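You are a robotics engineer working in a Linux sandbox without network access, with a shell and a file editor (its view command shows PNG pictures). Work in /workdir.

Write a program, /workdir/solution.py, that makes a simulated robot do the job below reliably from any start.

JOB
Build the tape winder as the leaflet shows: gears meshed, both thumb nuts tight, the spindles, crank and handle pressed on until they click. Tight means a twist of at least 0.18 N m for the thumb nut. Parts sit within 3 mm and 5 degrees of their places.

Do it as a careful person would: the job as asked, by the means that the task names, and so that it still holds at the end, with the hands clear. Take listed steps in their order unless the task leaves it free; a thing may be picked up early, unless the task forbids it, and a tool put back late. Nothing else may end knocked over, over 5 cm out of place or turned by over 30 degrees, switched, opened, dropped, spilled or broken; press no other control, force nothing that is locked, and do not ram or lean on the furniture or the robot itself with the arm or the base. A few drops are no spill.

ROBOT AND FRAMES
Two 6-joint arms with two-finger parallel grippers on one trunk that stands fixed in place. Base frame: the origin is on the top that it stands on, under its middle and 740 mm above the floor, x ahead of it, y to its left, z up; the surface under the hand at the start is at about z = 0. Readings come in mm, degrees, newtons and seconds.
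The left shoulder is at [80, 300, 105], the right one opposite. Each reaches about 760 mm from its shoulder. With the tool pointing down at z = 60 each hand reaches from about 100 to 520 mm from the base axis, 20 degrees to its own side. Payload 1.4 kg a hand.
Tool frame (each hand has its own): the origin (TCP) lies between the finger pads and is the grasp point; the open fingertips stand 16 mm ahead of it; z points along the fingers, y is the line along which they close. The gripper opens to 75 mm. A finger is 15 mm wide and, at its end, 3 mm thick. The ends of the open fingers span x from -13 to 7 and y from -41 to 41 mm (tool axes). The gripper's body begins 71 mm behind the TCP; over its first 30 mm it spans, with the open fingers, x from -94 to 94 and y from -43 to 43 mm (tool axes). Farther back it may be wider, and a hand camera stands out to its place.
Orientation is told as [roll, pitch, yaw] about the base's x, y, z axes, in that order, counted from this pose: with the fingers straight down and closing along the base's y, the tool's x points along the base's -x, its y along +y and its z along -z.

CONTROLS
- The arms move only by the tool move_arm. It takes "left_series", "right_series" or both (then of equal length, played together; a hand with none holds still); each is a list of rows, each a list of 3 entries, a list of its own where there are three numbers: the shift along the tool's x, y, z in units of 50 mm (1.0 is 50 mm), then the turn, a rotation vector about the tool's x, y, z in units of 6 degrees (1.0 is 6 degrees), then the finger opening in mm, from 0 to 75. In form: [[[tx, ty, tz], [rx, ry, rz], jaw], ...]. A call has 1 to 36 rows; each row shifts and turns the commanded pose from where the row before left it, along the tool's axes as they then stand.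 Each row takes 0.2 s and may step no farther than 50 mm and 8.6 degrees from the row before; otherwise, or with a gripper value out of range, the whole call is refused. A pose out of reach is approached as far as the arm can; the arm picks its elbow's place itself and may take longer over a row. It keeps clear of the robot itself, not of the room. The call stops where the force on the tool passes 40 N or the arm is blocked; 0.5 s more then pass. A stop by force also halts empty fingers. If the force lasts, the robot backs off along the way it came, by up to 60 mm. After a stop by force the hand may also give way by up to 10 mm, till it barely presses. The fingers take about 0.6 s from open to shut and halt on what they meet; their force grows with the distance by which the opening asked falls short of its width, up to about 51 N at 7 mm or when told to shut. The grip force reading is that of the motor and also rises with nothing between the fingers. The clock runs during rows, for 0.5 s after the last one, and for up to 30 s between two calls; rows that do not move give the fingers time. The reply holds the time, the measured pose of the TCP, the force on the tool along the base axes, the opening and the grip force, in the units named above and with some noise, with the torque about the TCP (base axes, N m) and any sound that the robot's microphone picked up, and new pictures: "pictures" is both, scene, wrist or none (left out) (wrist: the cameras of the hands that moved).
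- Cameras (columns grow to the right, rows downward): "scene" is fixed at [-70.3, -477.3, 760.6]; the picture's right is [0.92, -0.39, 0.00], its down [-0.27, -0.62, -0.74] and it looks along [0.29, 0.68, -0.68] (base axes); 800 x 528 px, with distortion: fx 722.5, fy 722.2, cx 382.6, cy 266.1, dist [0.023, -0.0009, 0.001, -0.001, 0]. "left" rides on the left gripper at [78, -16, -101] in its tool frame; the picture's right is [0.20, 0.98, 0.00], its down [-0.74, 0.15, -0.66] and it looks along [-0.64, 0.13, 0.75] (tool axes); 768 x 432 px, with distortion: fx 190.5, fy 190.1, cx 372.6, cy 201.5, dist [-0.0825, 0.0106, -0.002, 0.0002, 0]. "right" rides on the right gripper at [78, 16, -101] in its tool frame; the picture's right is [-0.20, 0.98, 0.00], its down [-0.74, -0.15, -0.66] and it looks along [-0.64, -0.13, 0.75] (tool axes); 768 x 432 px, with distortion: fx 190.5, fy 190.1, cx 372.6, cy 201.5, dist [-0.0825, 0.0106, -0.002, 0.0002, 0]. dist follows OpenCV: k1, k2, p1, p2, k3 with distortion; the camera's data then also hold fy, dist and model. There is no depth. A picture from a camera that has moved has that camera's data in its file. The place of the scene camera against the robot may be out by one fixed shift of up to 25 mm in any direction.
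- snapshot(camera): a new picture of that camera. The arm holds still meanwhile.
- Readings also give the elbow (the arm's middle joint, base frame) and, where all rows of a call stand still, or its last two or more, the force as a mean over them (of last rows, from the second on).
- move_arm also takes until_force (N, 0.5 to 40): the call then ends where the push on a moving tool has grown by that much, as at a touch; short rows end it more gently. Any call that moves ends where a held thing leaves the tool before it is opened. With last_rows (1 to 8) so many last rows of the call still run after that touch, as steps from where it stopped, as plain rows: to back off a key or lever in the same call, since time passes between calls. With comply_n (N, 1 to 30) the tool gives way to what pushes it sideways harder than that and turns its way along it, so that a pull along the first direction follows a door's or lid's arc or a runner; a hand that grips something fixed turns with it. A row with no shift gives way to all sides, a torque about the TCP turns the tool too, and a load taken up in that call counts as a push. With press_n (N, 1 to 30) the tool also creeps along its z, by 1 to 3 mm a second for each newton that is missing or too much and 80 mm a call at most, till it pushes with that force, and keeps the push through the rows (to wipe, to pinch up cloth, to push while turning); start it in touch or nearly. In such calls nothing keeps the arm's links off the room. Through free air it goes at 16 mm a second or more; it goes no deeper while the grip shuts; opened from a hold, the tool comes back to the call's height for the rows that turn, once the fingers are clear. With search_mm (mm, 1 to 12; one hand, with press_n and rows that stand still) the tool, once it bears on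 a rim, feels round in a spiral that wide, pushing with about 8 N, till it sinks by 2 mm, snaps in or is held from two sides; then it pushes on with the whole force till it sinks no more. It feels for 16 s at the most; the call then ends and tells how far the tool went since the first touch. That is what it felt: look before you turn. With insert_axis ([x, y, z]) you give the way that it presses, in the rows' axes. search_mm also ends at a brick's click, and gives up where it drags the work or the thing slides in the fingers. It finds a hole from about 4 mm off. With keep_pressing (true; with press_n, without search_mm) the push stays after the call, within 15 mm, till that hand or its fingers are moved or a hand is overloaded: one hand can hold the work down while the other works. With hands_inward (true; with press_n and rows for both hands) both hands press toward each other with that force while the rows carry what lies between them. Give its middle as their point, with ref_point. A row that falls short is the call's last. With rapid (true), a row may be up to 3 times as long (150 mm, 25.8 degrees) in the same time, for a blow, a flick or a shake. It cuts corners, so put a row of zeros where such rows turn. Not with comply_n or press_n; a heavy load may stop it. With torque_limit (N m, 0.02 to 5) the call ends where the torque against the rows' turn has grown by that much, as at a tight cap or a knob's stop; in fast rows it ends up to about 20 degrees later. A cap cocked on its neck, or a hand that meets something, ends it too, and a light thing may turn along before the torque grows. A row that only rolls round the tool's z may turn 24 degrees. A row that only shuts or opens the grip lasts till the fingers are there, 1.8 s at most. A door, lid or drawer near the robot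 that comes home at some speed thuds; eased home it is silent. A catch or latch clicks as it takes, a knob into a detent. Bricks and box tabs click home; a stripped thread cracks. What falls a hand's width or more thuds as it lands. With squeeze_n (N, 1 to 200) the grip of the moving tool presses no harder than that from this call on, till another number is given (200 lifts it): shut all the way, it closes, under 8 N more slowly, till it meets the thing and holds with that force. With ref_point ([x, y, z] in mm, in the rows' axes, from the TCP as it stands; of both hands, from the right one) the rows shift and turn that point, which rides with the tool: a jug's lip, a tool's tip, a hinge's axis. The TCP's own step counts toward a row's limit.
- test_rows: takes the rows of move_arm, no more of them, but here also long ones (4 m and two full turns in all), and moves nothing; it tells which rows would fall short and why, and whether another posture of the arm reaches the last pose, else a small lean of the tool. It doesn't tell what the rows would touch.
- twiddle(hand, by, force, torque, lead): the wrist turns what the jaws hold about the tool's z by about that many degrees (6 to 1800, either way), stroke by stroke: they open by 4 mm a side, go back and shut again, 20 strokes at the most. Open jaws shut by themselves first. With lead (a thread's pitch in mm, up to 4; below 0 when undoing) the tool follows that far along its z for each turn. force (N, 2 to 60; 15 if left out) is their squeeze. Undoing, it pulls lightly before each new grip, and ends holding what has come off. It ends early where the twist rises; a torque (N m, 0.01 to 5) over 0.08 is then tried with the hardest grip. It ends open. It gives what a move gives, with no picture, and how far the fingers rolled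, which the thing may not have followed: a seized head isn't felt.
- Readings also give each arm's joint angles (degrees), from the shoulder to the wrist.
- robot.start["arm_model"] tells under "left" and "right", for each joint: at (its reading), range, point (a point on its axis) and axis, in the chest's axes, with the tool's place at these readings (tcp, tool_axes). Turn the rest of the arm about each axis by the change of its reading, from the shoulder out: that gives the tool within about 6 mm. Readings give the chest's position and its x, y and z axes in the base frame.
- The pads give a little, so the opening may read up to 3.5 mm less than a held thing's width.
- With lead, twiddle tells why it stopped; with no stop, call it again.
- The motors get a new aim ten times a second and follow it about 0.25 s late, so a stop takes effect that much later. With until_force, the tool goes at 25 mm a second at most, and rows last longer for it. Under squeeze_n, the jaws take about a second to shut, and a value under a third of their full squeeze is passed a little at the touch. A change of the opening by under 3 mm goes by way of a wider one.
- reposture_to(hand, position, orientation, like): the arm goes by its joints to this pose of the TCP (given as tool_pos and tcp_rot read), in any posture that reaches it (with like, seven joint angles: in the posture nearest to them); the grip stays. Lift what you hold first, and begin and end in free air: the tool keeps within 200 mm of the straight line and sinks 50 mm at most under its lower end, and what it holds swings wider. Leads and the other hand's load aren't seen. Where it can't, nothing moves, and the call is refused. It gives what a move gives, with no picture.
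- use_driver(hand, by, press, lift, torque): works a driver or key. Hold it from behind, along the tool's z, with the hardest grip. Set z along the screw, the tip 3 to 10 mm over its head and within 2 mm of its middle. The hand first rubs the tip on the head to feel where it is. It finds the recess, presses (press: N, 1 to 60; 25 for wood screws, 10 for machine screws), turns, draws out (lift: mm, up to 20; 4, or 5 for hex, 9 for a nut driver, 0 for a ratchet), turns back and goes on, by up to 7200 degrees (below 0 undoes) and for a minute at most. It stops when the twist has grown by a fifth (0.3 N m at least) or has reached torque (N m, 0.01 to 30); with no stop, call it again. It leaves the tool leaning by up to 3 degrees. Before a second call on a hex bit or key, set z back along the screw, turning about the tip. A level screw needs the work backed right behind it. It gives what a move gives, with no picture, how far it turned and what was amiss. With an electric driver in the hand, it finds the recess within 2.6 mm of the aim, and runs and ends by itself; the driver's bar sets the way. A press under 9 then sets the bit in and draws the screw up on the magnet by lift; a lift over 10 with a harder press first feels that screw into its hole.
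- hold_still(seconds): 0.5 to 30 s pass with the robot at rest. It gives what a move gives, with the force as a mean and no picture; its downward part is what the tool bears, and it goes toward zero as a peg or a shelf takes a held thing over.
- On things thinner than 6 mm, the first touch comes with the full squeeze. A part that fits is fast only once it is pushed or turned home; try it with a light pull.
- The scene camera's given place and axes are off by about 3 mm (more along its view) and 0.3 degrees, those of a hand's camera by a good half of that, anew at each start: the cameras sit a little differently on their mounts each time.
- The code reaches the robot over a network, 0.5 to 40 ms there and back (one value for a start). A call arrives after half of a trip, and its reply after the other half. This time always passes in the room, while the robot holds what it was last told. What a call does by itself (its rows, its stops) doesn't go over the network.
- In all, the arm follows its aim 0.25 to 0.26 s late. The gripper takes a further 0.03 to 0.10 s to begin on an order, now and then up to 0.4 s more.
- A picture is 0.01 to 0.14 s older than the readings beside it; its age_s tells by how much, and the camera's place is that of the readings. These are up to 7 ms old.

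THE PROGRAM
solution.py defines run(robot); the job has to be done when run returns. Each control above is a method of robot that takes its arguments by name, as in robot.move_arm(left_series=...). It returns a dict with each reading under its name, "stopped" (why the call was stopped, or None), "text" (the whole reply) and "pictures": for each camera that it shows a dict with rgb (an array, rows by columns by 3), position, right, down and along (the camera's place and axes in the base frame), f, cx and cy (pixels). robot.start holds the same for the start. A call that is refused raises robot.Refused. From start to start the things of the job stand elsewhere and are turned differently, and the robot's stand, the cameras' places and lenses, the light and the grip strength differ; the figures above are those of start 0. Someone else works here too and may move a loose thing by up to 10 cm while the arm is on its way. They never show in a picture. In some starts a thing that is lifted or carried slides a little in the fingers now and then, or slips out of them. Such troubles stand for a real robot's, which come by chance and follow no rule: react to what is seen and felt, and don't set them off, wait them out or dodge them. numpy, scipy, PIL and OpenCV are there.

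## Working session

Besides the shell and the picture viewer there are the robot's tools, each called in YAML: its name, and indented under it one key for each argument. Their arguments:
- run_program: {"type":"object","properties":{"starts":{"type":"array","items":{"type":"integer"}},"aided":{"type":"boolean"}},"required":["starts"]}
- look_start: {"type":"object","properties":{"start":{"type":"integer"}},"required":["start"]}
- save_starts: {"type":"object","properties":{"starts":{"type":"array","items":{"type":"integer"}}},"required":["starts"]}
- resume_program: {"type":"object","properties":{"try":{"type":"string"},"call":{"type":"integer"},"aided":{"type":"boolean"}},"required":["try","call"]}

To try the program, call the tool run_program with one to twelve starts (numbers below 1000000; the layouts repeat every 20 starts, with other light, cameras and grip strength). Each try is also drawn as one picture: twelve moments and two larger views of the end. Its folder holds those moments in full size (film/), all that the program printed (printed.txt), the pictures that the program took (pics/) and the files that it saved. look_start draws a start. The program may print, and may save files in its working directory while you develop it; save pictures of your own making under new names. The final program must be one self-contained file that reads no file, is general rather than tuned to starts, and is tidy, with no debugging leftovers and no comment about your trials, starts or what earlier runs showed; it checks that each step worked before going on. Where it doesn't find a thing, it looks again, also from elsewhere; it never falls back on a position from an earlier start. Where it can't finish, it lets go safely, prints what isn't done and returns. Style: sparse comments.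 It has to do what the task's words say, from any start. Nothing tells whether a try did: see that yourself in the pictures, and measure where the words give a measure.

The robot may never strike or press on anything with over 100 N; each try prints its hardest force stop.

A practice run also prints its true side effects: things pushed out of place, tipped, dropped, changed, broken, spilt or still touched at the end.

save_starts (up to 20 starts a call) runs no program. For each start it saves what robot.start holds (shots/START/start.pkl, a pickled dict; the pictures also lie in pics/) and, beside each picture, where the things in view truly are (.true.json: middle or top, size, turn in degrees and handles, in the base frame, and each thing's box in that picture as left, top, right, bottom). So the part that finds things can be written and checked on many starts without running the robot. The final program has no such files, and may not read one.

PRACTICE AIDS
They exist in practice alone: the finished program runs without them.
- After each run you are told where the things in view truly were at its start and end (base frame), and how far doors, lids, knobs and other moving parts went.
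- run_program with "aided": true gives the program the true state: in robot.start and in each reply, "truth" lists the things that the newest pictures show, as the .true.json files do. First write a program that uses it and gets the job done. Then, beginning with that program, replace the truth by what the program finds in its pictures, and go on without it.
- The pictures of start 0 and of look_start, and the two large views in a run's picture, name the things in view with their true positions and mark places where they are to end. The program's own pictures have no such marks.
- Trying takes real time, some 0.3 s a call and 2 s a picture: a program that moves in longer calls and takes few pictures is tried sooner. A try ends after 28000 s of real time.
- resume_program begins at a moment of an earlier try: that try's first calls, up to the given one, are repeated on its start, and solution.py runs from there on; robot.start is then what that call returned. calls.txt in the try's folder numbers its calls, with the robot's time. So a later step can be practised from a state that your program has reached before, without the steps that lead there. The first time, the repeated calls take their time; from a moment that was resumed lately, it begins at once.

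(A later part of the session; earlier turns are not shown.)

View /tmp/m0.png

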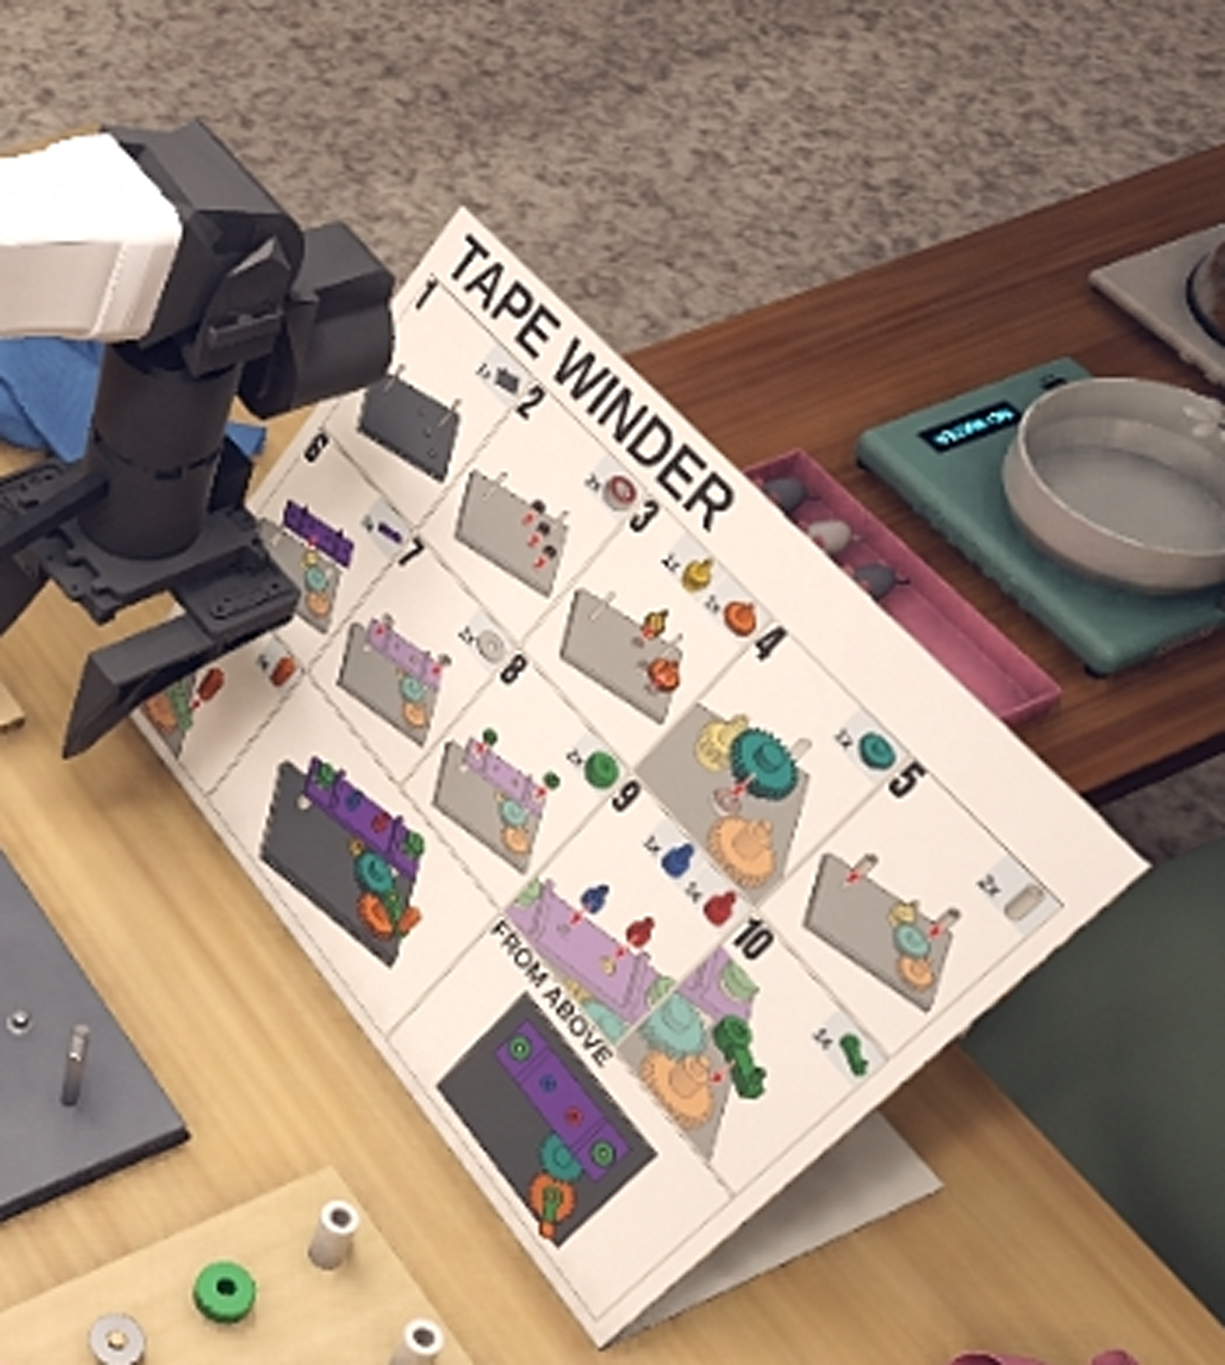

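View /tmp/m1.png

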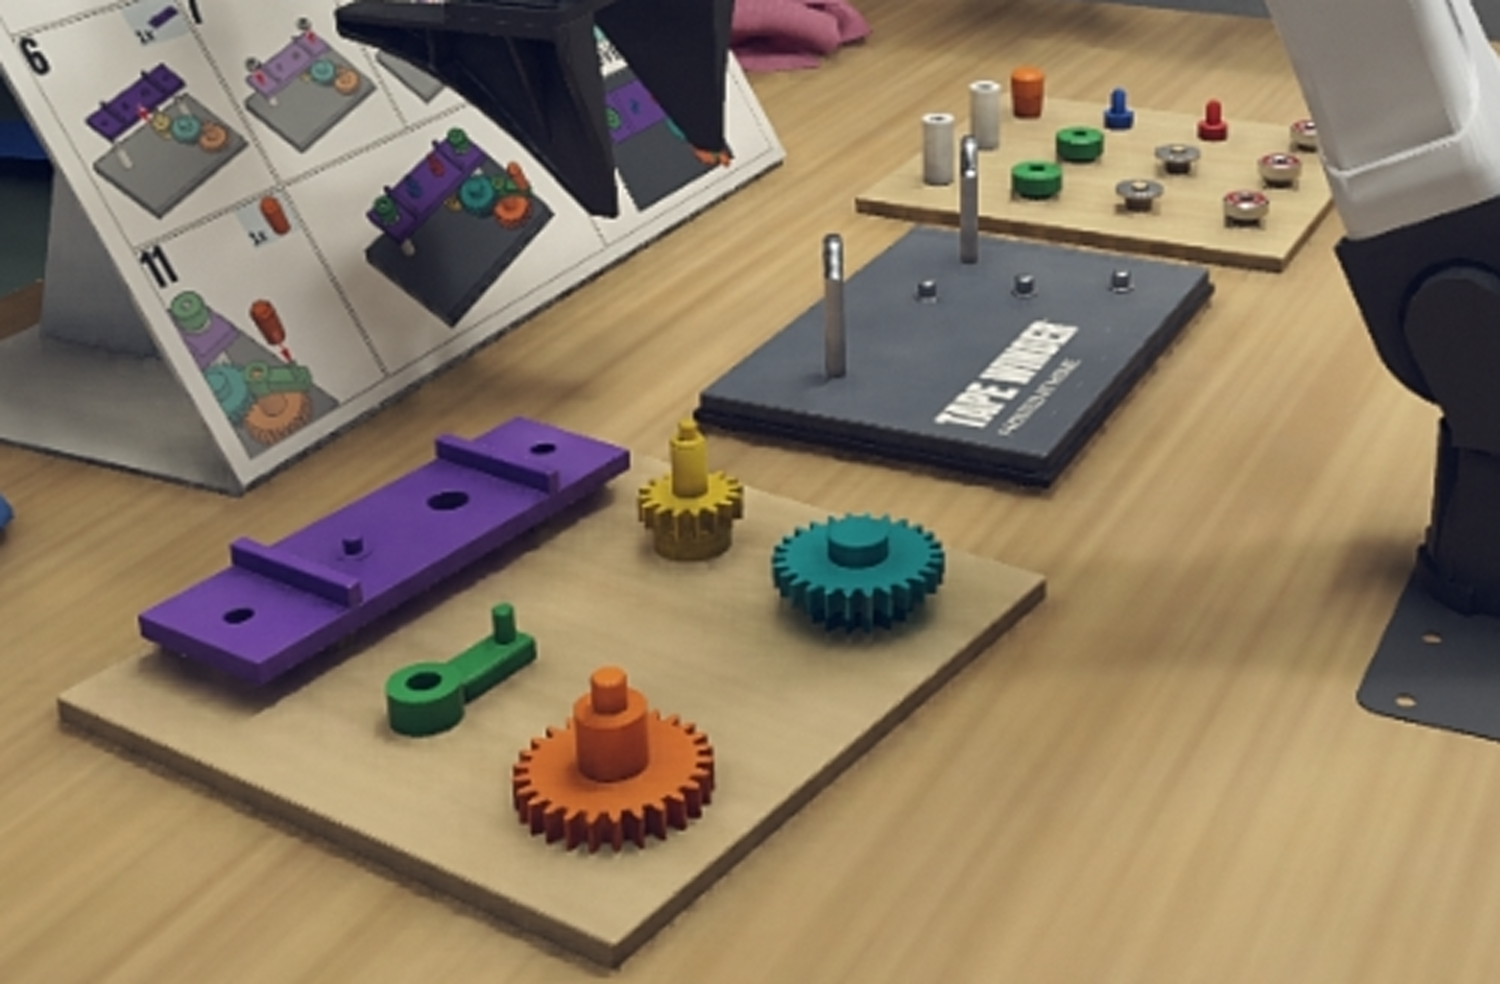

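```bash
mkdir -p /workdir/dev; cd /workdir; cat > dev/x0.py <<'E'
import numpy as np, time, pickle, os, sys
from scipy.spatial.transform import Rotation as Rot
R0=np.diag([-1.,1.,-1.])
def rot(rpy): return Rot.from_euler('xyz',rpy,degrees=True).as_matrix()@R0
def rpy(R): return Rot.from_matrix(R@R0).as_euler('xyz',degrees=True)
def rows_to(p,R,p1,R1,jaw,step=25,ast=6,n=None):
    d=np.array(p1,float)-p; rv=Rot.from_matrix(R.T@R1).as_rotvec()
    n=n or max(1,int(np.ceil(max(np.linalg.norm(d)/step,np.degrees(np.linalg.norm(rv))/ast))))
    rows=[]; Rk=R
    for k in range(n):
        rows.append([list(Rk.T@d/n/50),list(np.degrees(rv)/n/6),jaw]); Rk=Rk@Rot.from_rotvec(rv/n).as_matrix()
    return rows
def run(robot):
    print(os.getcwd(), os.listdir('.'), os.cpu_count(), sys.version)
    s=robot.start
    p=np.array(s['left_tool_pos']);R=rot(s['left_tcp_rot'])
    def show(tag,r): print(tag,r['time'],r['left_tool_pos'],r['left_tcp_rot'],r['left_force'],r['left_joint angles'],r['stopped'])
    for i in range(3):
        r=robot.move_arm(left_series=[[[0,0,0],[0,0,0],75]]); show('zero',r)
    print(r['text'])
    log=[]
    for p1,a in [([330,200,130],[0,0,0]),([330,200,130],[0,-25,0]),([360,120,130],[0,-25,0]),([330,150,100],[0,0,0]),([330,150,100],[0,0,-45]),([320,0,90],[0,0,-45]),([330,-45,80],[0,0,-50]),([330,100,120],[0,0,0]),([330,300,130],[0,0,0]),([330,450,110],[0,0,20]),([330,450,110],[0,0,90])]:
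        R1=rot(a)
        t=time.time()
        r=robot.move_arm(left_series=rows_to(p,R,p1,R1,75),pictures='wrist'); p=np.array(p1,float);R=R1
        show(str(p1)+str(a),r); print('   real',time.time()-t)
        r2=robot.hold_still(seconds=1.0); show('   hold',r2)
        log.append(r)
    print(r['text']); print(r.keys())
    for d in ([1,0,0],[1,0,0],[1,0,0],[1,0,0],[1,0,0],[-1,0,0],[-1,0,0],[-1,0,0],[-1,0,0],[-1,0,0],[-1,0,0],[0,1,0],[0,1,0],[0,1,0],[0,1,0],[0,1,0],[0,-1,0],[0,-1,0],[0,-1,0],[0,-1,0],[0,-1,0],[0,0,-1],[0,0,-1],[0,0,-1],[0,0,-1],[0,0,1],[0,0,1],[0,0,1],[0,0,1],[0,0,1]):
        p1=p+d
        r=robot.move_arm(left_series=rows_to(p,R,p1,R,75)); p=p1
        show(str(p1),r)
    print(robot.test_rows(left_series=rows_to(p,R,[401,-107,25],rot([0,0,-50]),75,n=1)))
    pickle.dump(log,open('log.pkl','wb'))
E
cp dev/x0.py solution.py
```

```text
(no output)
```

run_program:
  starts: [0]
  aided: true

```text
start 0: the program ran to its end; ended at 61 s after 56 calls; force stops 0; side effects: none; picture: runs/002_start0/film.png
truly, at the start (base frame, mm): winder base middle [305.0, 200.0, 38.0], turned -90.0 degrees; ball bearing middle [239.0, 17.0, 19.0], turned -90.0 degrees; ball bearing middle [239.0, -45.0, 19.0], turned -90.0 degrees; ball bearing middle [239.0, -107.0, 19.0], turned -90.0 degrees; crank gear middle [265.0, 532.0, 28.0], turned -98.0 degrees; double gear middle [247.0, 414.0, 23.0], turned -98.0 degrees; spindle gear middle [319.0, 398.0, 32.0], turned -98.0 degrees; cassette deck middle [397.0, 452.0, 26.0], turned -98.0 degrees; pillar middle [401.0, 17.0, 26.0], turned -90.0 degrees; washer middle [293.0, 17.0, 19.0], turned -90.0 degrees; pillar middle [401.0, -45.0, 26.0], turned -90.0 degrees; washer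 middle [293.0, -45.0, 19.0], turned -90.0 degrees; thumb nut middle [347.0, 17.0, 16.0], turned -90.0 degrees; thumb nut middle [347.0, -45.0, 16.0], turned -90.0 degrees; drive spindle middle [293.0, -107.0, 20.0], turned -90.0 degrees; idler spindle middle [347.0, -107.0, 20.0], turned -90.0 degrees
truly, at the end (base frame, mm): winder base middle [305.0, 200.0, 38.0], turned -90.0 degrees; ball bearing middle [239.0, 17.0, 19.0], turned -90.0 degrees; ball bearing middle [239.0, -45.0, 19.0], turned -90.0 degrees; ball bearing middle [239.0, -107.0, 19.0], turned -90.0 degrees; crank gear middle [265.0, 532.0, 28.0], turned -98.0 degrees; double gear middle [247.0, 414.0, 23.0], turned -98.0 degrees; spindle gear middle [319.0, 398.0, 32.0], turned -98.0 degrees; cassette deck middle [397.0, 452.0, 26.0], turned -98.0 degrees; pillar middle [401.0, 17.0, 26.0], turned -90.0 degrees; washer middle [293.0, 17.0, 19.0], turned -90.0 degrees; pillar middle [401.0, -45.0, 26.0], turned -90.0 degrees; washer middle [293.0, -45.0, 19.0], turned -90.0 degrees; thumb nut middle [347.0, 17.0, 16.0], turned -90.0 degrees; thumb nut middle [347.0, -45.0, 16.0], turned -90.0 degrees; drive spindle middle [293.0, -107.0, 20.0], turned -90.0 degrees; idler spindle middle [347.0, -107.0, 20.0], turned -90.0 degrees
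 0.0] degrees about the base axes)', 'left hand would fall short': 'row 1 (row 1: joint 4 at its end (1 is at the shoulder); short by 76.0 mm and 18.0 degrees; no clear posture reaches the last pose from here; it does with the tool turned by [-11.0, -10.0, 0.0] degrees about the base axes)', 'truth': [{'name': 'winder base', 'centre': [305.0, 200.0, 38.0], 'size': [210.0, 150.0, 75.0], 'yaw': -90.0, 'tilt': 0, 'foot_top_z': [0.0, 75.0]}, {'name': 'ball bearing', 'centre': [239.0, 17.0, 19.0], 'size': [22.0, 21.0, 7.0], 'yaw': -90.0, 'tilt': 0, 'foot_top_z': [15.0, 22.0]}, {'name': 'ball bearing', 'centre': [239.0, -45.0, 19.0], 'size': [22.0, 21.0, 7.0], 'yaw': -90.0, 'tilt': 0, 'foot_top_z': [15.0, 22.0]}, {'name': 'ball bearing', 'centre': [239.0, -107.0, 19.0], 'size': [22.0, 21.0, 7.0], 'yaw': -90.0, 'tilt': 0, 'foot_top_z': [15.0, 22.0]}, {'name': 'crank gear', 'centre': [265.0, 532.0, 28.0], 'size': [56.0, 56.0, 38.0], 'yaw': -98.0, 'tilt': 0, 'foot_top_z': [9.0, 47.0]}, {'name': 'double gear', 'centre': [247.0, 414.0, 23.0], 'size': [56.0, 56.0, 28.0], 'yaw': -98.0, 'tilt': 0, 'foot_top_z': [9.0, 37.0]}, {'name': 'spindle gear', 'centre': [319.0, 398.0, 32.0], 'size': [36.0, 36.0, 46.0], 'yaw': -98.0, 'tilt': 0, 'foot_top_z': [9.0, 55.0]}, {'name': 'cassette deck', 'centre': [397.0, 452.0, 26.0], 'size': [168.0, 54.0, 16.0], 'yaw': -98.0, 'tilt': 0, 'foot_top_z': [18.0, 34.0]}, {'name': 'pillar', 'centre': [401.0, 17.0, 26.0], 'size': [16.0, 15.0, 34.0], 'yaw': -90.0, 'tilt': 0, 'foot_top_z': [9.0, 43.0]}, {'name': 'washer', 'centre': [293.0, 17.0, 19.0], 'size': [24.0, 23.0, 2.0], 'yaw': -90.0, 'tilt': 0, 'foot_top_z': [18.0, 20.0]}, {'name': 'pillar', 'centre': [401.0, -45.0, 26.0], 'size': [16.0, 15.0, 34.0], 'yaw': -90.0, 'tilt': 0, 'foot_top_z': [9.0, 43.0]},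 {'name': 'washer', 'centre': [293.0, -45.0, 19.0], 'size': [24.0, 23.0, 2.0], 'yaw': -90.0, 'tilt': 0, 'foot_top_z': [18.0, 20.0]}, {'name': 'thumb nut', 'centre': [347.0, 17.0, 16.0], 'size': [26.0, 25.0, 14.0], 'yaw': -90.0, 'tilt': 0, 'foot_top_z': [9.0, 23.0]}, {'name': 'thumb nut', 'centre': [347.0, -45.0, 16.0], 'size': [26.0, 25.0, 14.0], 'yaw': -90.0, 'tilt': 0, 'foot_top_z': [9.0, 23.0]}, {'name': 'drive spindle', 'centre': [293.0, -107.0, 20.0], 'size': [16.0, 16.0, 21.0], 'yaw': -90.0, 'tilt': 0, 'foot_top_z': [9.0, 30.0]}, {'name': 'idler spindle', 'centre': [347.0, -107.0, 20.0], 'size': [16.0, 16.0, 21.0], 'yaw': -90.0, 'tilt': 0, 'foot_top_z': [9.0, 30.0]}], 'pictures': {}}
```

```bash
cd /workdir; ls -R runs/002_start0 | head -80; cut -c1-260 runs/002_start0/printed.txt | head -120
```

```text
runs/002_start0:
calls.txt
film
film.png
log.pkl
pics
printed.txt
solution.py

runs/002_start0/film:
00_0s.png
01_5s.png
02_11s.png
03_16s.png
04_22s.png
05_28s.png
06_39s.png
07_44s.png
08_50s.png
09_55s.png
10_60s.png
11_61s.png

runs/002_start0/pics:
000_left.json
000_left.png
000_right.json
000_right.png
000_scene.json
000_scene.png
004_left.json
004_left.png
007_left.json
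007_left.png
009_left.json
009_left.png
012_left.json
012_left.png
014_left.json
014_left.png
017_left.json
017_left.png
019_left.json
019_left.png
022_left.json
022_left.png
025_left.json
025_left.png
027_left.json
027_left.png
030_left.json
030_left.png
/workdir/runs/002_start0 ['.link', 'solution.py', 'printed.txt', 'pics'] 2 3.13.15 (main, Aug  5 2026, 12:25:43) [GCC 15.3.0]
zero 0.8 [398.2, 294.4, 112.7] [-0.5, 0.6, -0.1] [-0.1, 0.5, -1.1] [0.6, 25.3, 0.0, 76.4, 78.9, 89.5, 0.6] None
zero 1.5 [398.2, 294.4, 112.7] [-0.5, 0.6, -0.1] [-0.5, 0.1, 0.1] [0.6, 25.3, 0.0, 76.4, 78.9, 89.5, 0.6] None
zero 2.2 [398.2, 294.4, 112.7] [-0.5, 0.6, -0.1] [0.8, -0.4, 0.2] [0.6, 25.3, 0.0, 76.4, 78.9, 89.5, 0.6] None
time: 2.2
left_tool_pos: [398.2, 294.4, 112.7]
left_tcp_rot: [-0.5, 0.6, -0.1]
left_force: [0.8, -0.4, 0.2]
left_mean force: [-0.19, -0.02, -0.18]
left_torque: [-0.01, 0.02, 0.0]
left_grip_width: 75.0
left_grasp_force: 0.1
left_joint angles: [0.6, 25.3, 0.0, 76.4, 78.9, 89.5, 0.6]
left_elbow: [191.8, 301.6, 344.0]
right_tool_pos: [397.4, -295.3, 119.1]
right_tcp_rot: [0.5, 1.8, 0.1]
right_force: [0.2, -0.7, 0.5]
right_mean force: [-0.19, 0.02, 0.15]
right_torque: [0.01, -0.02, 0.01]
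right_grip_width: 74.6
right_grasp_force: 0.1
right_joint angles: [0.5, 26.4, 0.0, 73.7, 81.8, 89.5, 0.4]
right_elbow: [197.2, -298.4, 342.6]
left joints allow a turn about the tool's z of: [120.0, -120.0]
chest position: [-0.0, -0.0, 105.0]
chest axes: [[1.0, 0.0, 0.0], [0.0, 1.0, 0.0], [0.0, 0.0, 1.0]]
[330, 200, 130][0, 0, 0] 3.8 [330.8, 200.4, 128.2] [0.1, 0.8, -0.1] [4.1, 0.3, 2.0] [17.5, 13.5, 0.0, 88.9, 78.4, 89.8, 17.3] None
   real 2.159470319747925
   hold 5.3 [330.8, 200.2, 128.1] [0.0, 0.8, -0.2] [4.0, -1.2, 1.6] [17.5, 13.5, 0.0, 89.0, 78.4, 89.8, 17.3] None
[330, 200, 130][0, -25, 0] 6.8 [330.7, 200.4, 129.5] [0.1, -24.5, -0.3] [2.6, -0.1, 2.8] [22.5, -8.6, 0.0, 112.0, 53.7, 99.1, 20.4] None
   real 2.925570487976074
   hold 8.4 [330.5, 200.3, 129.5] [0.1, -24.5, -0.3] [2.1, 0.3, 0.7] [22.5, -8.6, 0.0, 112.0, 53.7, 99.1, 20.4] None
[360, 120, 130][0, -25, 0] 9.7 [360.0, 120.4, 130.1] [-0.4, -25.2, -0.1] [-3.1, 3.9, -2.7] [33.5, 5.0, 0.0, 98.7, 54.6, 103.2, 30.8] None
   real 1.8200323581695557
   hold 11.2 [360.0, 120.3, 130.2] [-0.4, -25.2, -0.1] [-1.9, 2.9, -2.3] [33.6, 5.0, 0.0, 98.7, 54.6, 103.2, 30.8] None
[330, 150, 100][0, 0, 0] 12.7 [330.1, 149.2, 101.0] [0.2, -0.6, 0.1] [-5.7, 2.3, -2.8] [25.9, 16.4, 0.0, 91.2, 72.0, 90.4, 25.9] None
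   real 2.3686914443969727
   hold 14.3 [330.4, 149.2, 101.0] [0.2, -0.7, 0.1] [-3.3, 0.5, -1.4] [25.8, 16.4, 0.0, 91.1, 71.9, 90.5, 25.9] None
[330, 150, 100][0, 0, -45] 16.4 [332.1, 150.1, 100.4] [0.2, -0.4, -44.4] [1.4, 0.6, 0.2] [30.8, 17.6, 0.0, 89.8, 72.2, 90.1, -13.6] None
   real 2.4028120040893555
   hold 17.9 [332.0, 150.1, 100.3] [0.2, -0.3, -44.4] [0.2, 1.3, -0.2] [30.8, 17.6, 0.0, 89.8, 72.3, 90.1, -13.6] None
[320, 0, 90][0, 0, -45] 19.8 [321.0, 1.0, 92.2] [-0.3, -0.5, -45.2] [-5.6, 8.3, -4.2] [48.4, 39.3, 0.0, 59.0, 81.1, 89.8, 3.3] None
   real 2.09391188621521
   hold 21.4 [321.2, 0.7, 92.6] [-0.3, -0.6, -45.2] [-3.8, 5.3, -1.5] [48.4, 39.3, 0.0, 59.0, 81.1, 89.7, 3.2] None
[330, -45, 80][0, 0, -50] 22.3 [329.2, -37.0, 84.5] [-0.3, -1.3, -48.6] [-6.3, 8.6, -2.9] [51.1, 50.3, 0.0, 41.6, 86.8, 89.8, 2.4] None
   real 1.681356430053711
   hold 23.8 [329.3, -37.3, 84.6] [-0.3, -1.3, -48.6] [-4.0, 6.4, -2.1] [51.1, 50.3, 0.0, 41.6, 86.8, 89.8, 2.4] None
[330, 100, 120][0, 0, 0] 26.1 [326.4, 105.0, 117.2] [0.3, 0.1, -0.1] [3.3, -2.4, 0.9] [32.2, 21.2, 0.0, 81.2, 77.9, 90.2, 32.2] None
   real 2.4284143447875977
   hold 27.7 [326.5, 105.0, 117.1] [0.3, 0.2, -0.1] [3.0, -3.3, 1.2] [32.2, 21.2, 0.0, 81.2, 77.9, 90.2, 32.2] None
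[330, 300, 130][0, 0, 0] 30.0 [323.5, 307.0, 126.7] [0.5, 0.2, 0.7] [2.3, -1.0, 0.1] [-1.1, 7.9, 0.0, 95.8, 76.5, 90.5, -0.5] None
   real 2.850778341293335
   hold 31.5 [323.6, 307.1, 126.7] [0.5, 0.2, 0.7] [3.6, 0.2, 1.0] [-1.1, 7.9, 0.0, 95.8, 76.4, 90.5, -0.4] None
[330, 450, 110][0, 0, 20] 33.4 [316.9, 454.9, 109.0] [0.1, 0.3, 20.8] [-4.0, -3.0, -2.0] [-29.7, 15.9, 0.0, 90.1, 74.2, 90.1, -8.9] None
   real 2.3559300899505615
   hold 35.0 [316.9, 455.1, 109.0] [0.1, 0.3, 20.8] [-2.6, -3.3, -0.7] [-29.7, 15.9, 0.0, 90.1, 74.2, 90.1, -8.9] None
[330, 450, 110][0, 0, 90] 37.9 [320.6, 457.3, 106.4] [0.4, 0.4, 89.9] [3.0, 1.9, 1.5] [-37.7, 13.1, 0.0, 94.3, 73.2, 90.0, 52.2] None
   real 3.179452419281006
   hold 39.4 [320.7, 457.2, 106.3] [0.4, 0.4, 90.2] [3.3, 1.6, 0.9] [-37.7, 13.1, 0.0, 94.3, 73.2, 89.9, 52.5] None
time: 37.9
left_tool_pos: [320.6, 457.3, 106.4]
left_tcp_rot: [0.4, 0.4, 89.9]
left_force: [3.0, 1.9, 1.5]
left_torque: [-0.02, 0.04, -0.02]
left_grip_width: 75.0
left_grasp_force: 0.0
left_joint angles: [-37.7, 13.1, 0.0, 94.3, 73.2, 90.0, 52.2]
left_elbow: [120.6, 346.9, 362.3]
right_tool_pos: [397.4, -295.4, 119.1]
right_tcp_rot: [0.5, 1.8, 0.1]
right_force: [0.0, 0.0, 0.0]
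right_torque: [-0.02, 0.01, -0.01]
right_grip_width: 74.6
right_grasp_force: 0.0
right_joint angles: [0.5, 26.4, 0.0, 73.7, 81.8, 89.5, 0.4]
right_elbow: [197.2, -298.4, 342.6]
left joints allow a turn about the tool's z of: [180.0, -60.0]
chest position: [-0.0, -0.0, 105.0]
chest axes: [[1.0, 0.0, 0.0], [0.0, 1.0, 0.0], [0.0, 0.0, 1.0]]
dict_keys(['stopped', 'text', 'time', 'left_tool_pos', 'left_tcp_rot', 'left_force', 'left_torque', 'left_grip_width', 'left_grasp_force', 'left_joint angles', 'left_elbow', 'right_tool_pos', 'right_tcp_rot', 'right_force', 'right_torque', 'right_grip_width', 
[331. 450. 110.] 40.1 [320.7, 457.2, 106.3] [0.4, 0.4, 90.2] [3.0, 1.5, 0.9] [-37.7, 13.1, 0.0, 94.3, 73.2, 89.9, 52.5] None
[332. 450. 110.] 40.9 [320.9, 457.0, 106.3] [0.4, 0.4, 90.4] [1.4, 0.6, -0.6] [-37.7, 13.1, 0.0, 94.3, 73.2, 89.9, 52.7] None
[333. 450. 110.] 41.6 [321.2, 456.5, 106.1] [0.5, 0.4, 90.4] [-0.3, 0.5, 0.0] [-37.6, 13.1, 0.0, 94.3, 73.2, 89.9, 52.8] None
[334. 450. 110.] 42.3 [321.7, 456.2, 106.2] [0.5, 0.4, 90.4] [-2.8, -1.8, -1.5] [-37.5, 13.2, 0.0, 94.3, 73.2, 89.9, 53.0] None
[335. 450. 110.] 43.0 [321.9, 456.3, 106.3] [0.4, 0.4, 90.5] [-1.5, -0.6, -1.7] [-37.5, 13.1, 0.0, 94.3, 73.2, 89.9, 53.0] None
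[334. 450. 110.] 43.8 [321.3, 457.2, 106.3] [0.4, 0.4, 90.7] [1.9, 1.5, 0.2] [-37.7, 13.1, 0.0, 94.3, 73.2, 89.9, 53.0] None
[333. 450. 110.] 44.5 [321.6, 456.8, 106.3] [0.4, 0.4, 90.6] [-1.0, -0.2, -0.2] [-37.6, 13.1, 0.0, 94.2, 73.2, 89.9, 53.0] None
[332. 450. 110.] 45.2 [321.4, 457.1, 106.4] [0.4, 0.4, 90.6] [1.1, 0.8, -0.6] [-37.6, 13.1, 0.0, 94.2, 73.2, 89.9, 53.0] None
[331. 450. 110.] 45.9 [321.3, 457.3, 106.4] [0.4, 0.4, 90.7] [2.1, 1.8, 0.1] [-37.7, 13.1, 0.0, 94.2, 73.2, 89.9, 53.0] None
[330. 450. 110.] 46.6 [321.1, 457.3, 106.5] [0.4, 0.4, 90.7] [2.8, 2.2, 0.7] [-37.7, 13.1, 0.0, 94.3, 73.2, 89.9, 53.0] None
[329. 450. 110.] 47.4 [320.8, 457.4, 106.3] [0.4, 0.4, 90.7] [5.8, 2.1, 1.8] [-37.7, 13.0, 0.0, 94.3, 73.2, 89.9, 53.0] None
[329. 451. 110.] 48.1 [320.2, 457.9, 106.1] [0.4, 0.4, 90.8] [3.5, 1.5, 0.4] [-37.9, 13.1, 0.0, 94.3, 73.2, 89.9, 52.9] None
[329. 452. 110.] 48.8 [320.2, 457.9, 106.0] [0.5, 0.4, 90.9] [2.6, 0.2, 0.5] [-37.9, 13.1, 0.0, 94.3, 73.2, 89.9, 52.9] None
[329. 453. 110.] 49.5 [319.9, 458.8, 106.2] [0.4, 0.4, 90.9] [2.2, 0.6, -0.7] [-38.1, 13.1, 0.0, 94.3, 73.2, 89.9, 52.9] None
[329. 454. 110.] 50.2 [319.1, 459.5, 106.2] [0.4, 0.4, 91.0] [1.7, -0.6, 1.3] [-38.3, 13.1, 0.0, 94.3, 73.2, 90.0, 52.7] None
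[329. 455. 110.] 51.0 [318.3, 460.3, 106.0] [0.5, 0.4, 91.0] [0.0, -0.3, -0.7] [-38.5, 13.1, 0.0, 94.3, 73.2, 90.0, 52.5] None
[329. 454. 110.] 51.7 [318.5, 460.1, 106.0] [0.4, 0.4, 91.0] [1.3, 1.3, 0.1] [-38.4, 13.1, 0.0, 94.3, 73.2, 90.0, 52.6] None
[329. 453. 110.] 52.4 [318.5, 460.1, 106.0] [0.4, 0.4, 91.0] [0.8, 0.8, -0.1] [-38.4, 13.1, 0.0, 94.3, 73.2, 89.9, 52.6] None
[329. 452. 110.] 53.1 [318.7, 459.8, 106.1] [0.4, 0.4, 90.9] [2.5, 1.7, 0.3] [-38.4, 13.0, 0.0, 94.3, 73.2, 89.9, 52.6] None
[329. 451. 110.] 53.8 [318.7, 459.4, 106.3] [0.4, 0.4, 90.9] [2.8, 1.4, 1.9] [-38.3, 13.0, 0.0, 94.4, 73.2, 89.9, 52.6] None
[329. 450. 110.] 54.5 [318.9, 458.8, 106.2] [0.5, 0.4, 90.8] [3.9, 3.3, 3.1] [-38.2, 13.0, 0.0, 94.5, 73.2, 89.9, 52.6] None
[329. 450. 109.] 55.3 [317.9, 458.1, 104.7] [0.6, 0.5, 90.8] [2.6, 2.8, 2.4] [-38.2, 12.9, 0.0, 94.9, 73.0, 89.9, 52.6] None
[329. 450. 108.] 56.0 [317.6, 458.3, 103.9] [0.5, 0.5, 90.8] [4.3, 2.3, 0.3] [-38.2, 12.9, 0.0, 95.1, 72.7, 89.9, 52.6] None
[329. 450. 107.] 56.7 [318.7, 458.6, 103.7] [0.4, 0.4, 90.8] [3.4, 3.2, 1.0] [-38.2, 12.9, 0.0, 95.2, 72.5, 89.9, 52.6] None
[329. 450. 106.] 57.4 [318.9, 458.4, 102.4] [0.4, 0.4, 90.8] [0.6, 0.8, 0.3] [-38.1, 12.9, 0.0, 95.4, 72.3, 89.9, 52.6] None
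[329. 450. 107.] 58.1 [318.7, 458.4, 102.7] [0.4, 0.4, 90.8] [3.3, 2.5, 1.1] [-38.2, 12.8, 0.0, 95.4, 72.3, 89.9, 52.6] None
[329. 450. 108.] 58.9 [318.4, 458.5, 102.7] [0.4, 0.4, 90.8] [1.2, 0.1, -0.5] [-38.2, 12.8, 0.0, 95.4, 72.4, 89.9, 52.6] None
[329. 450. 109.] 59.6 [318.3, 458.7, 103.2] [0.4, 0.4, 90.8] [2.9, 2.4, 0.2] [-38.2, 12.8, 0.0, 95.4, 72.4, 89.9, 52.6] None
[329. 450. 110.] 60.3 [318.3, 458.1, 102.9] [0.5, 0.4, 90.8] [-1.2, -0.5, -0.9] [-38.1, 12.8, 0.0, 95.4, 72.5, 89.9, 52.6] None
[329. 450. 111.] 61.0 [317.9, 458.1, 103.2] [0.5, 0.5, 90.8] [0.7, -0.7, -1.8] [-38.2, 12.8, 0.0, 95.3, 72.6, 89.9, 52.6] None
{'stopped': None, 'text': 'left hand would fall short: row 1 (row 1: joint 4 at its end (1 is at the shoulder); short by 76.0 mm and 18.0 degrees; no clear posture reaches the last pose from here; it does with the tool turned by [-11.0, -10.0, 0.0] degrees abo
```

```bash
cd /workdir; cat > dev/mont.py <<'E'
import sys,cv2,numpy as np
def mont(files,out,cols=2,scale=1.0,crop=None):
    ims=[]
    for f in files:
        im=cv2.imread(f) if isinstance(f,str) else f
        if crop: im=im[crop[1]:crop[3],crop[0]:crop[2]]
        im=cv2.resize(im,None,fx=scale,fy=scale,interpolation=cv2.INTER_CUBIC if scale>1 else cv2.INTER_AREA)
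        if isinstance(f,str): cv2.putText(im,f.split('/')[-1][:-4],(3,14),0,0.5,(255,255,255),1)
        ims.append(im)
    h=max(i.shape[0] for i in ims); w=max(i.shape[1] for i in ims)
    ims=[cv2.copyMakeBorder(i,0,h-i.shape[0],0,w-i.shape[1],0) for i in ims]
    while len(ims)%cols: ims.append(np.zeros_like(ims[0]))
    cv2.imwrite(out,np.vstack([np.hstack(ims[r:r+cols]) for r in range(0,len(ims),cols)]))
if __name__=='__main__':
    import argparse
    a=argparse.ArgumentParser(); a.add_argument('f',nargs='+'); a.add_argument('-c',type=int,default=2); a.add_argument('-s',type=float,default=1); a.add_argument('-x',default=None); a.add_argument('-o',default='/tmp/m.png')
    a=a.parse_args(); mont(a.f,a.o,a.c,a.s,[int(v) for v in a.x.split(',')] if a.x else None)
E
P=runs/002_start0/pics; python3 dev/mont.py $P/004_left.png $P/009_left.png $P/012_left.png $P/014_left.png $P/017_left.png $P/019_left.png $P/027_left.png $P/030_left.png; head -12 runs/002_start0/calls.txt | cut -c1-200
```

```text
1 0.8 s move_arm
2 1.5 s move_arm
3 2.2 s move_arm
4 3.8 s move_arm
5 5.3 s hold_still
6 6.8 s move_arm
7 8.4 s hold_still
8 9.7 s move_arm
9 11.2 s hold_still
10 12.7 s move_arm
11 14.3 s hold_still
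12 16.4 s move_arm
```

View /tmp/m.png

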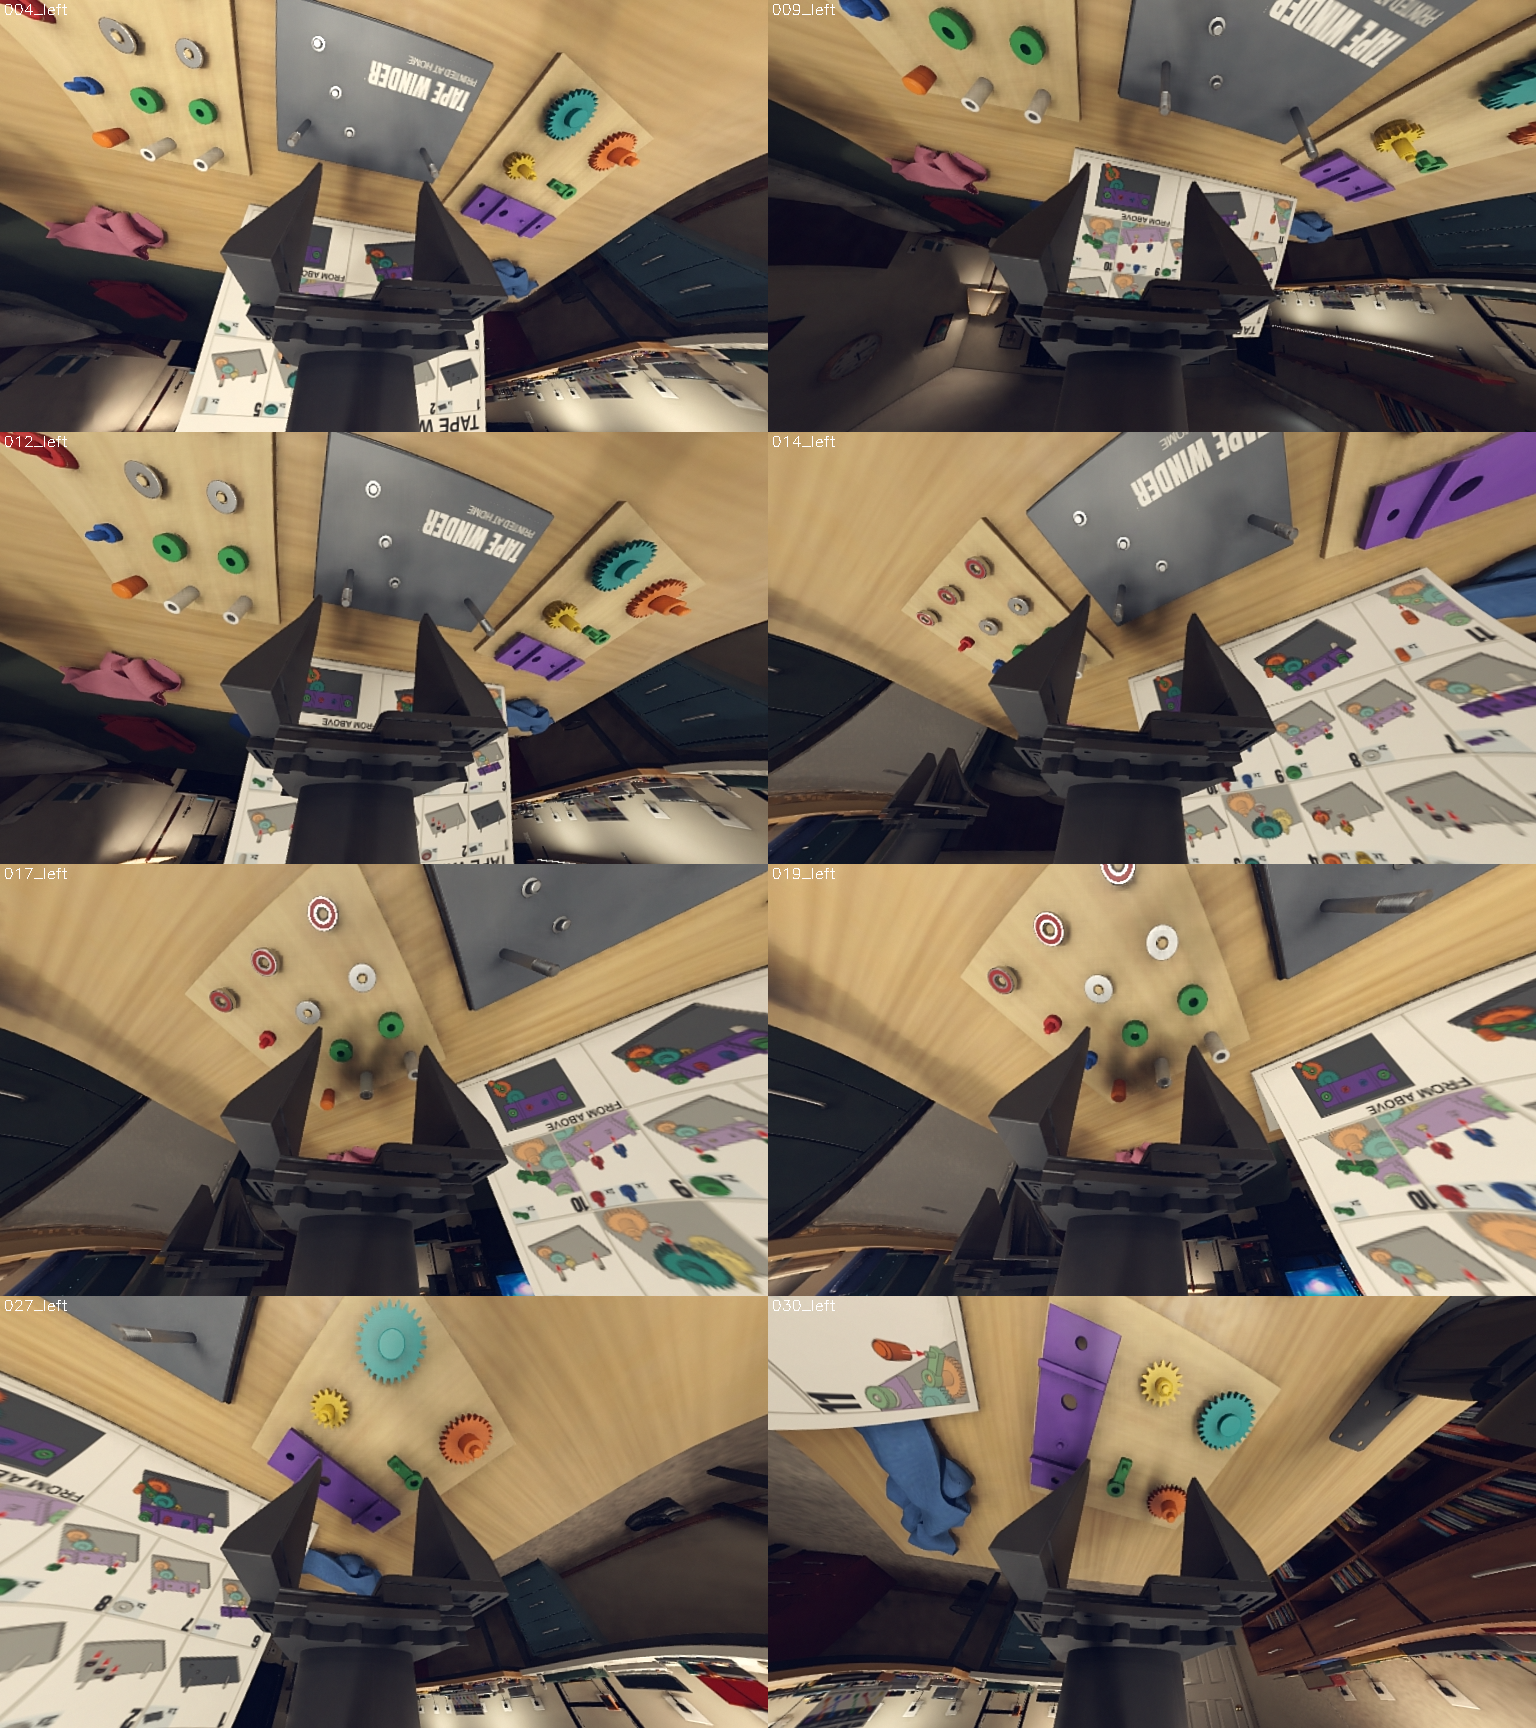

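```bash
cd /workdir; cat > dev/x1.py <<'E'
import numpy as np, time, pickle, os, sys
from scipy.spatial.transform import Rotation as Rot
R0=np.diag([-1.,1.,-1.])
def rot(rpy): return Rot.from_euler('xyz',rpy,degrees=True).as_matrix()@R0
def rpy(R): return Rot.from_matrix(R@R0).as_euler('xyz',degrees=True)
def rows_to(p,R,p1,R1,jaw,step=25,ast=6,n=None):
    d=np.array(p1,float)-p; rv=Rot.from_matrix(R.T@R1).as_rotvec()
    n=n or max(1,int(np.ceil(max(np.linalg.norm(d)/step,np.degrees(np.linalg.norm(rv))/ast))))
    rows=[]; Rk=R
    for k in range(n):
        rows.append([list(Rk.T@d/n/50),list(np.degrees(rv)/n/6),jaw]); Rk=Rk@Rot.from_rotvec(rv/n).as_matrix()
    return rows
Z=[[0,0,0],[0,0,0],75]
def run(robot):
    s=robot.start
    p=np.array(s['left_tool_pos']);R=rot(s['left_tcp_rot'])
    def show(tag,r): print(tag,r['time'],r['left_tool_pos'],r['left_tcp_rot'],r.get('left_mean force'),r['left_torque'],r['stopped'])
    p1=np.array([290,150,90.]);R1=rot([0,0,0])
    r=robot.move_arm(left_series=rows_to(p,R,p1,R1,75)+[Z]*3);p=p1;R=R1;show('go',r)
    for name,d,n in [('x',[.4,0,0],14),('-x',[-.4,0,0],14),('z',[0,0,.5],12),('-z',[0,0,-.5],12),('y',[0,2,0],4),('-y',[0,-2,0],4),('x',[3,0,0],3),('-x',[-3,0,0],3),('-z',[0,0,-5],3),('z',[0,0,5],3)]:
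        for i in range(n):
            p1=p+d
            r=robot.move_arm(left_series=rows_to(p,R,p1,R,75)+[Z]*3); p=p1
            show(str(p1.round(1)),r)
    for i in range(4):
        r=robot.hold_still(seconds=3); show('hold',r)
    for i in range(3):
        r=robot.move_arm(left_series=[Z]*10); show('zero',r)
E
cp dev/x1.py solution.py
```

```text
(no output)
```

run_program:
  starts: [0]

```text
start 0: the program ran to its end; ended at 119 s after 80 calls; force stops 0; side effects: none; picture: runs/003_start0/film.png
truly, at the start (base frame, mm): winder base middle [305.0, 200.0, 38.0], turned -90.0 degrees; ball bearing middle [239.0, 17.0, 19.0], turned -90.0 degrees; ball bearing middle [239.0, -45.0, 19.0], turned -90.0 degrees; ball bearing middle [239.0, -107.0, 19.0], turned -90.0 degrees; crank gear middle [265.0, 532.0, 28.0], turned -98.0 degrees; double gear middle [247.0, 414.0, 23.0], turned -98.0 degrees; spindle gear middle [319.0, 398.0, 32.0], turned -98.0 degrees; cassette deck middle [397.0, 452.0, 26.0], turned -98.0 degrees; pillar middle [401.0, 17.0, 26.0], turned -90.0 degrees; washer middle [293.0, 17.0, 19.0], turned -90.0 degrees; pillar middle [401.0, -45.0, 26.0], turned -90.0 degrees; washer middle [293.0, -45.0, 19.0], turned -90.0 degrees; thumb nut middle [347.0, 17.0, 16.0], turned -90.0 degrees; thumb nut middle [347.0, -45.0, 16.0], turned -90.0 degrees; drive spindle middle [293.0, -107.0, 20.0], turned -90.0 degrees; idler spindle middle [347.0, -107.0, 20.0], turned -90.0 degrees
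truly, at the end (base frame, mm): winder base middle [305.0, 200.0, 38.0], turned -90.0 degrees; ball bearing middle [239.0, 17.0, 19.0], turned -90.0 degrees; ball bearing middle [239.0, -45.0, 19.0], turned -90.0 degrees; ball bearing middle [239.0, -107.0, 19.0], turned -90.0 degrees; crank gear middle [265.0, 532.0, 28.0], turned -98.0 degrees; double gear middle [247.0, 414.0, 23.0], turned -98.0 degrees; spindle gear middle [319.0, 398.0, 32.0], turned -98.0 degrees; cassette deck middle [397.0, 452.0, 26.0], turned -98.0 degrees; pillar middle [401.0, 17.0, 26.0], turned -90.0 degrees; washer middle [293.0, 17.0, 19.0], turned -90.0 degrees; pillar middle [401.0, -45.0, 26.0], turned -90.0 degrees; washer middle [293.0, -45.0, 19.0], turned -90.0 degrees; thumb nut middle [347.0, 17.0, 16.0], turned -90.0 degrees; thumb nut middle [347.0, -45.0, 16.0], turned -90.0 degrees; drive spindle middle [293.0, -107.0, 20.0], turned -90.0 degrees; idler spindle middle [347.0, -107.0, 20.0], turned -90.0 degrees
0.0, 0.07, 0.02] None
[290. 158.  90.] 76.8 [288.5, 155.1, 88.1] [0.0, 0.8, 0.0] [3.18, -2.75, 0.98] [-0.01, 0.08, 0.04] None
[290. 156.  90.] 78.1 [288.4, 154.9, 88.1] [0.0, 0.8, 0.0] [2.27, -1.14, 0.6] [-0.01, 0.08, -0.02] None
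[290. 154.  90.] 79.4 [288.0, 154.1, 88.1] [0.0, 0.8, -0.2] [1.22, -0.3, 0.12] [-0.01, 0.07, -0.02] None
[290. 152.  90.] 80.7 [287.7, 153.4, 88.0] [-0.1, 0.8, -0.1] [0.84, 0.82, -0.52] [0.0, 0.08, -0.05] None
[290. 150.  90.] 82.0 [287.2, 152.2, 87.9] [-0.1, 0.8, -0.2] [-1.6, 1.89, -1.02] [-0.01, 0.08, -0.05] None
[293. 150.  90.] 83.3 [290.7, 150.6, 90.9] [-0.4, 0.1, -0.2] [-3.17, 2.33, -1.47] [-0.03, 0.03, -0.01] None
[296. 150.  90.] 84.7 [292.9, 149.6, 90.0] [-0.4, 0.2, -0.1] [-3.43, 2.1, -1.48] [0.0, 0.01, -0.01] None
[299. 150.  90.] 86.0 [296.1, 149.5, 90.5] [-0.4, 0.0, 0.0] [-3.88, 1.6, -1.42] [-0.02, -0.01, 0.06] None
[296. 150.  90.] 87.3 [295.7, 148.5, 90.4] [-0.5, 0.0, -0.1] [1.18, -0.51, 0.72] [-0.02, 0.02, 0.02] None
[293. 150.  90.] 88.6 [293.5, 148.9, 89.1] [-0.3, 0.3, -0.2] [3.23, -1.06, 1.26] [0.0, 0.04, 0.01] None
[290. 150.  90.] 89.9 [291.2, 150.0, 88.3] [-0.1, 0.6, -0.2] [4.45, -1.42, 0.73] [-0.01, 0.02, -0.03] None
[290. 150.  85.] 91.3 [289.6, 149.8, 83.9] [-0.1, 0.7, -0.2] [2.27, -0.49, 0.84] [-0.02, 0.09, -0.05] None
[290. 150.  80.] 92.6 [290.2, 149.6, 79.9] [-0.2, 0.5, -0.2] [2.88, -0.71, 1.44] [0.0, 0.03, -0.06] None
[290. 150.  75.] 93.9 [289.7, 149.6, 75.6] [-0.2, 0.4, -0.2] [1.98, -0.25, 1.24] [-0.03, 0.07, -0.01] None
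[290. 150.  80.] 95.2 [289.2, 149.9, 75.9] [-0.2, 0.5, -0.2] [-0.01, 1.03, -1.12] [-0.08, 0.04, -0.03] None
[290. 150.  85.] 96.5 [288.9, 150.2, 79.4] [-0.1, 0.7, -0.2] [-0.2, 0.83, -2.22] [-0.05, -0.01, 0.03] None
[290. 150.  90.] 97.9 [289.1, 150.2, 84.0] [-0.1, 0.7, -0.2] [0.28, 0.78, -1.88] [-0.05, -0.01, -0.04] None
hold 101.4 [289.2, 150.1, 84.3] [-0.1, 0.7, -0.2] [0.55, 0.46, -1.76] [-0.06, -0.03, -0.05] None
hold 104.9 [289.3, 149.9, 84.5] [-0.1, 0.6, -0.2] [0.49, 0.19, -1.68] [-0.03, 0.0, -0.05] None
hold 108.4 [289.1, 149.7, 84.5] [-0.1, 0.6, -0.2] [0.47, 0.14, -1.61] [-0.06, -0.02, -0.03] None
hold 111.9 [289.2, 149.6, 84.7] [-0.1, 0.5, -0.2] [0.62, 0.1, -1.37] [-0.03, -0.02, -0.01] None
zero 114.4 [289.2, 149.5, 84.8] [-0.1, 0.5, -0.3] [0.71, 0.15, -1.37] [-0.05, -0.05, -0.02] None
zero 116.9 [289.3, 149.5, 84.9] [-0.2, 0.5, -0.3] [0.7, 0.17, -1.22] [-0.06, -0.03, -0.02] None
zero 119.5 [289.7, 149.5, 85.3] [-0.2, 0.5, -0.3] [0.72, 0.01, -1.21] [-0.05, -0.03, -0.09] None
```

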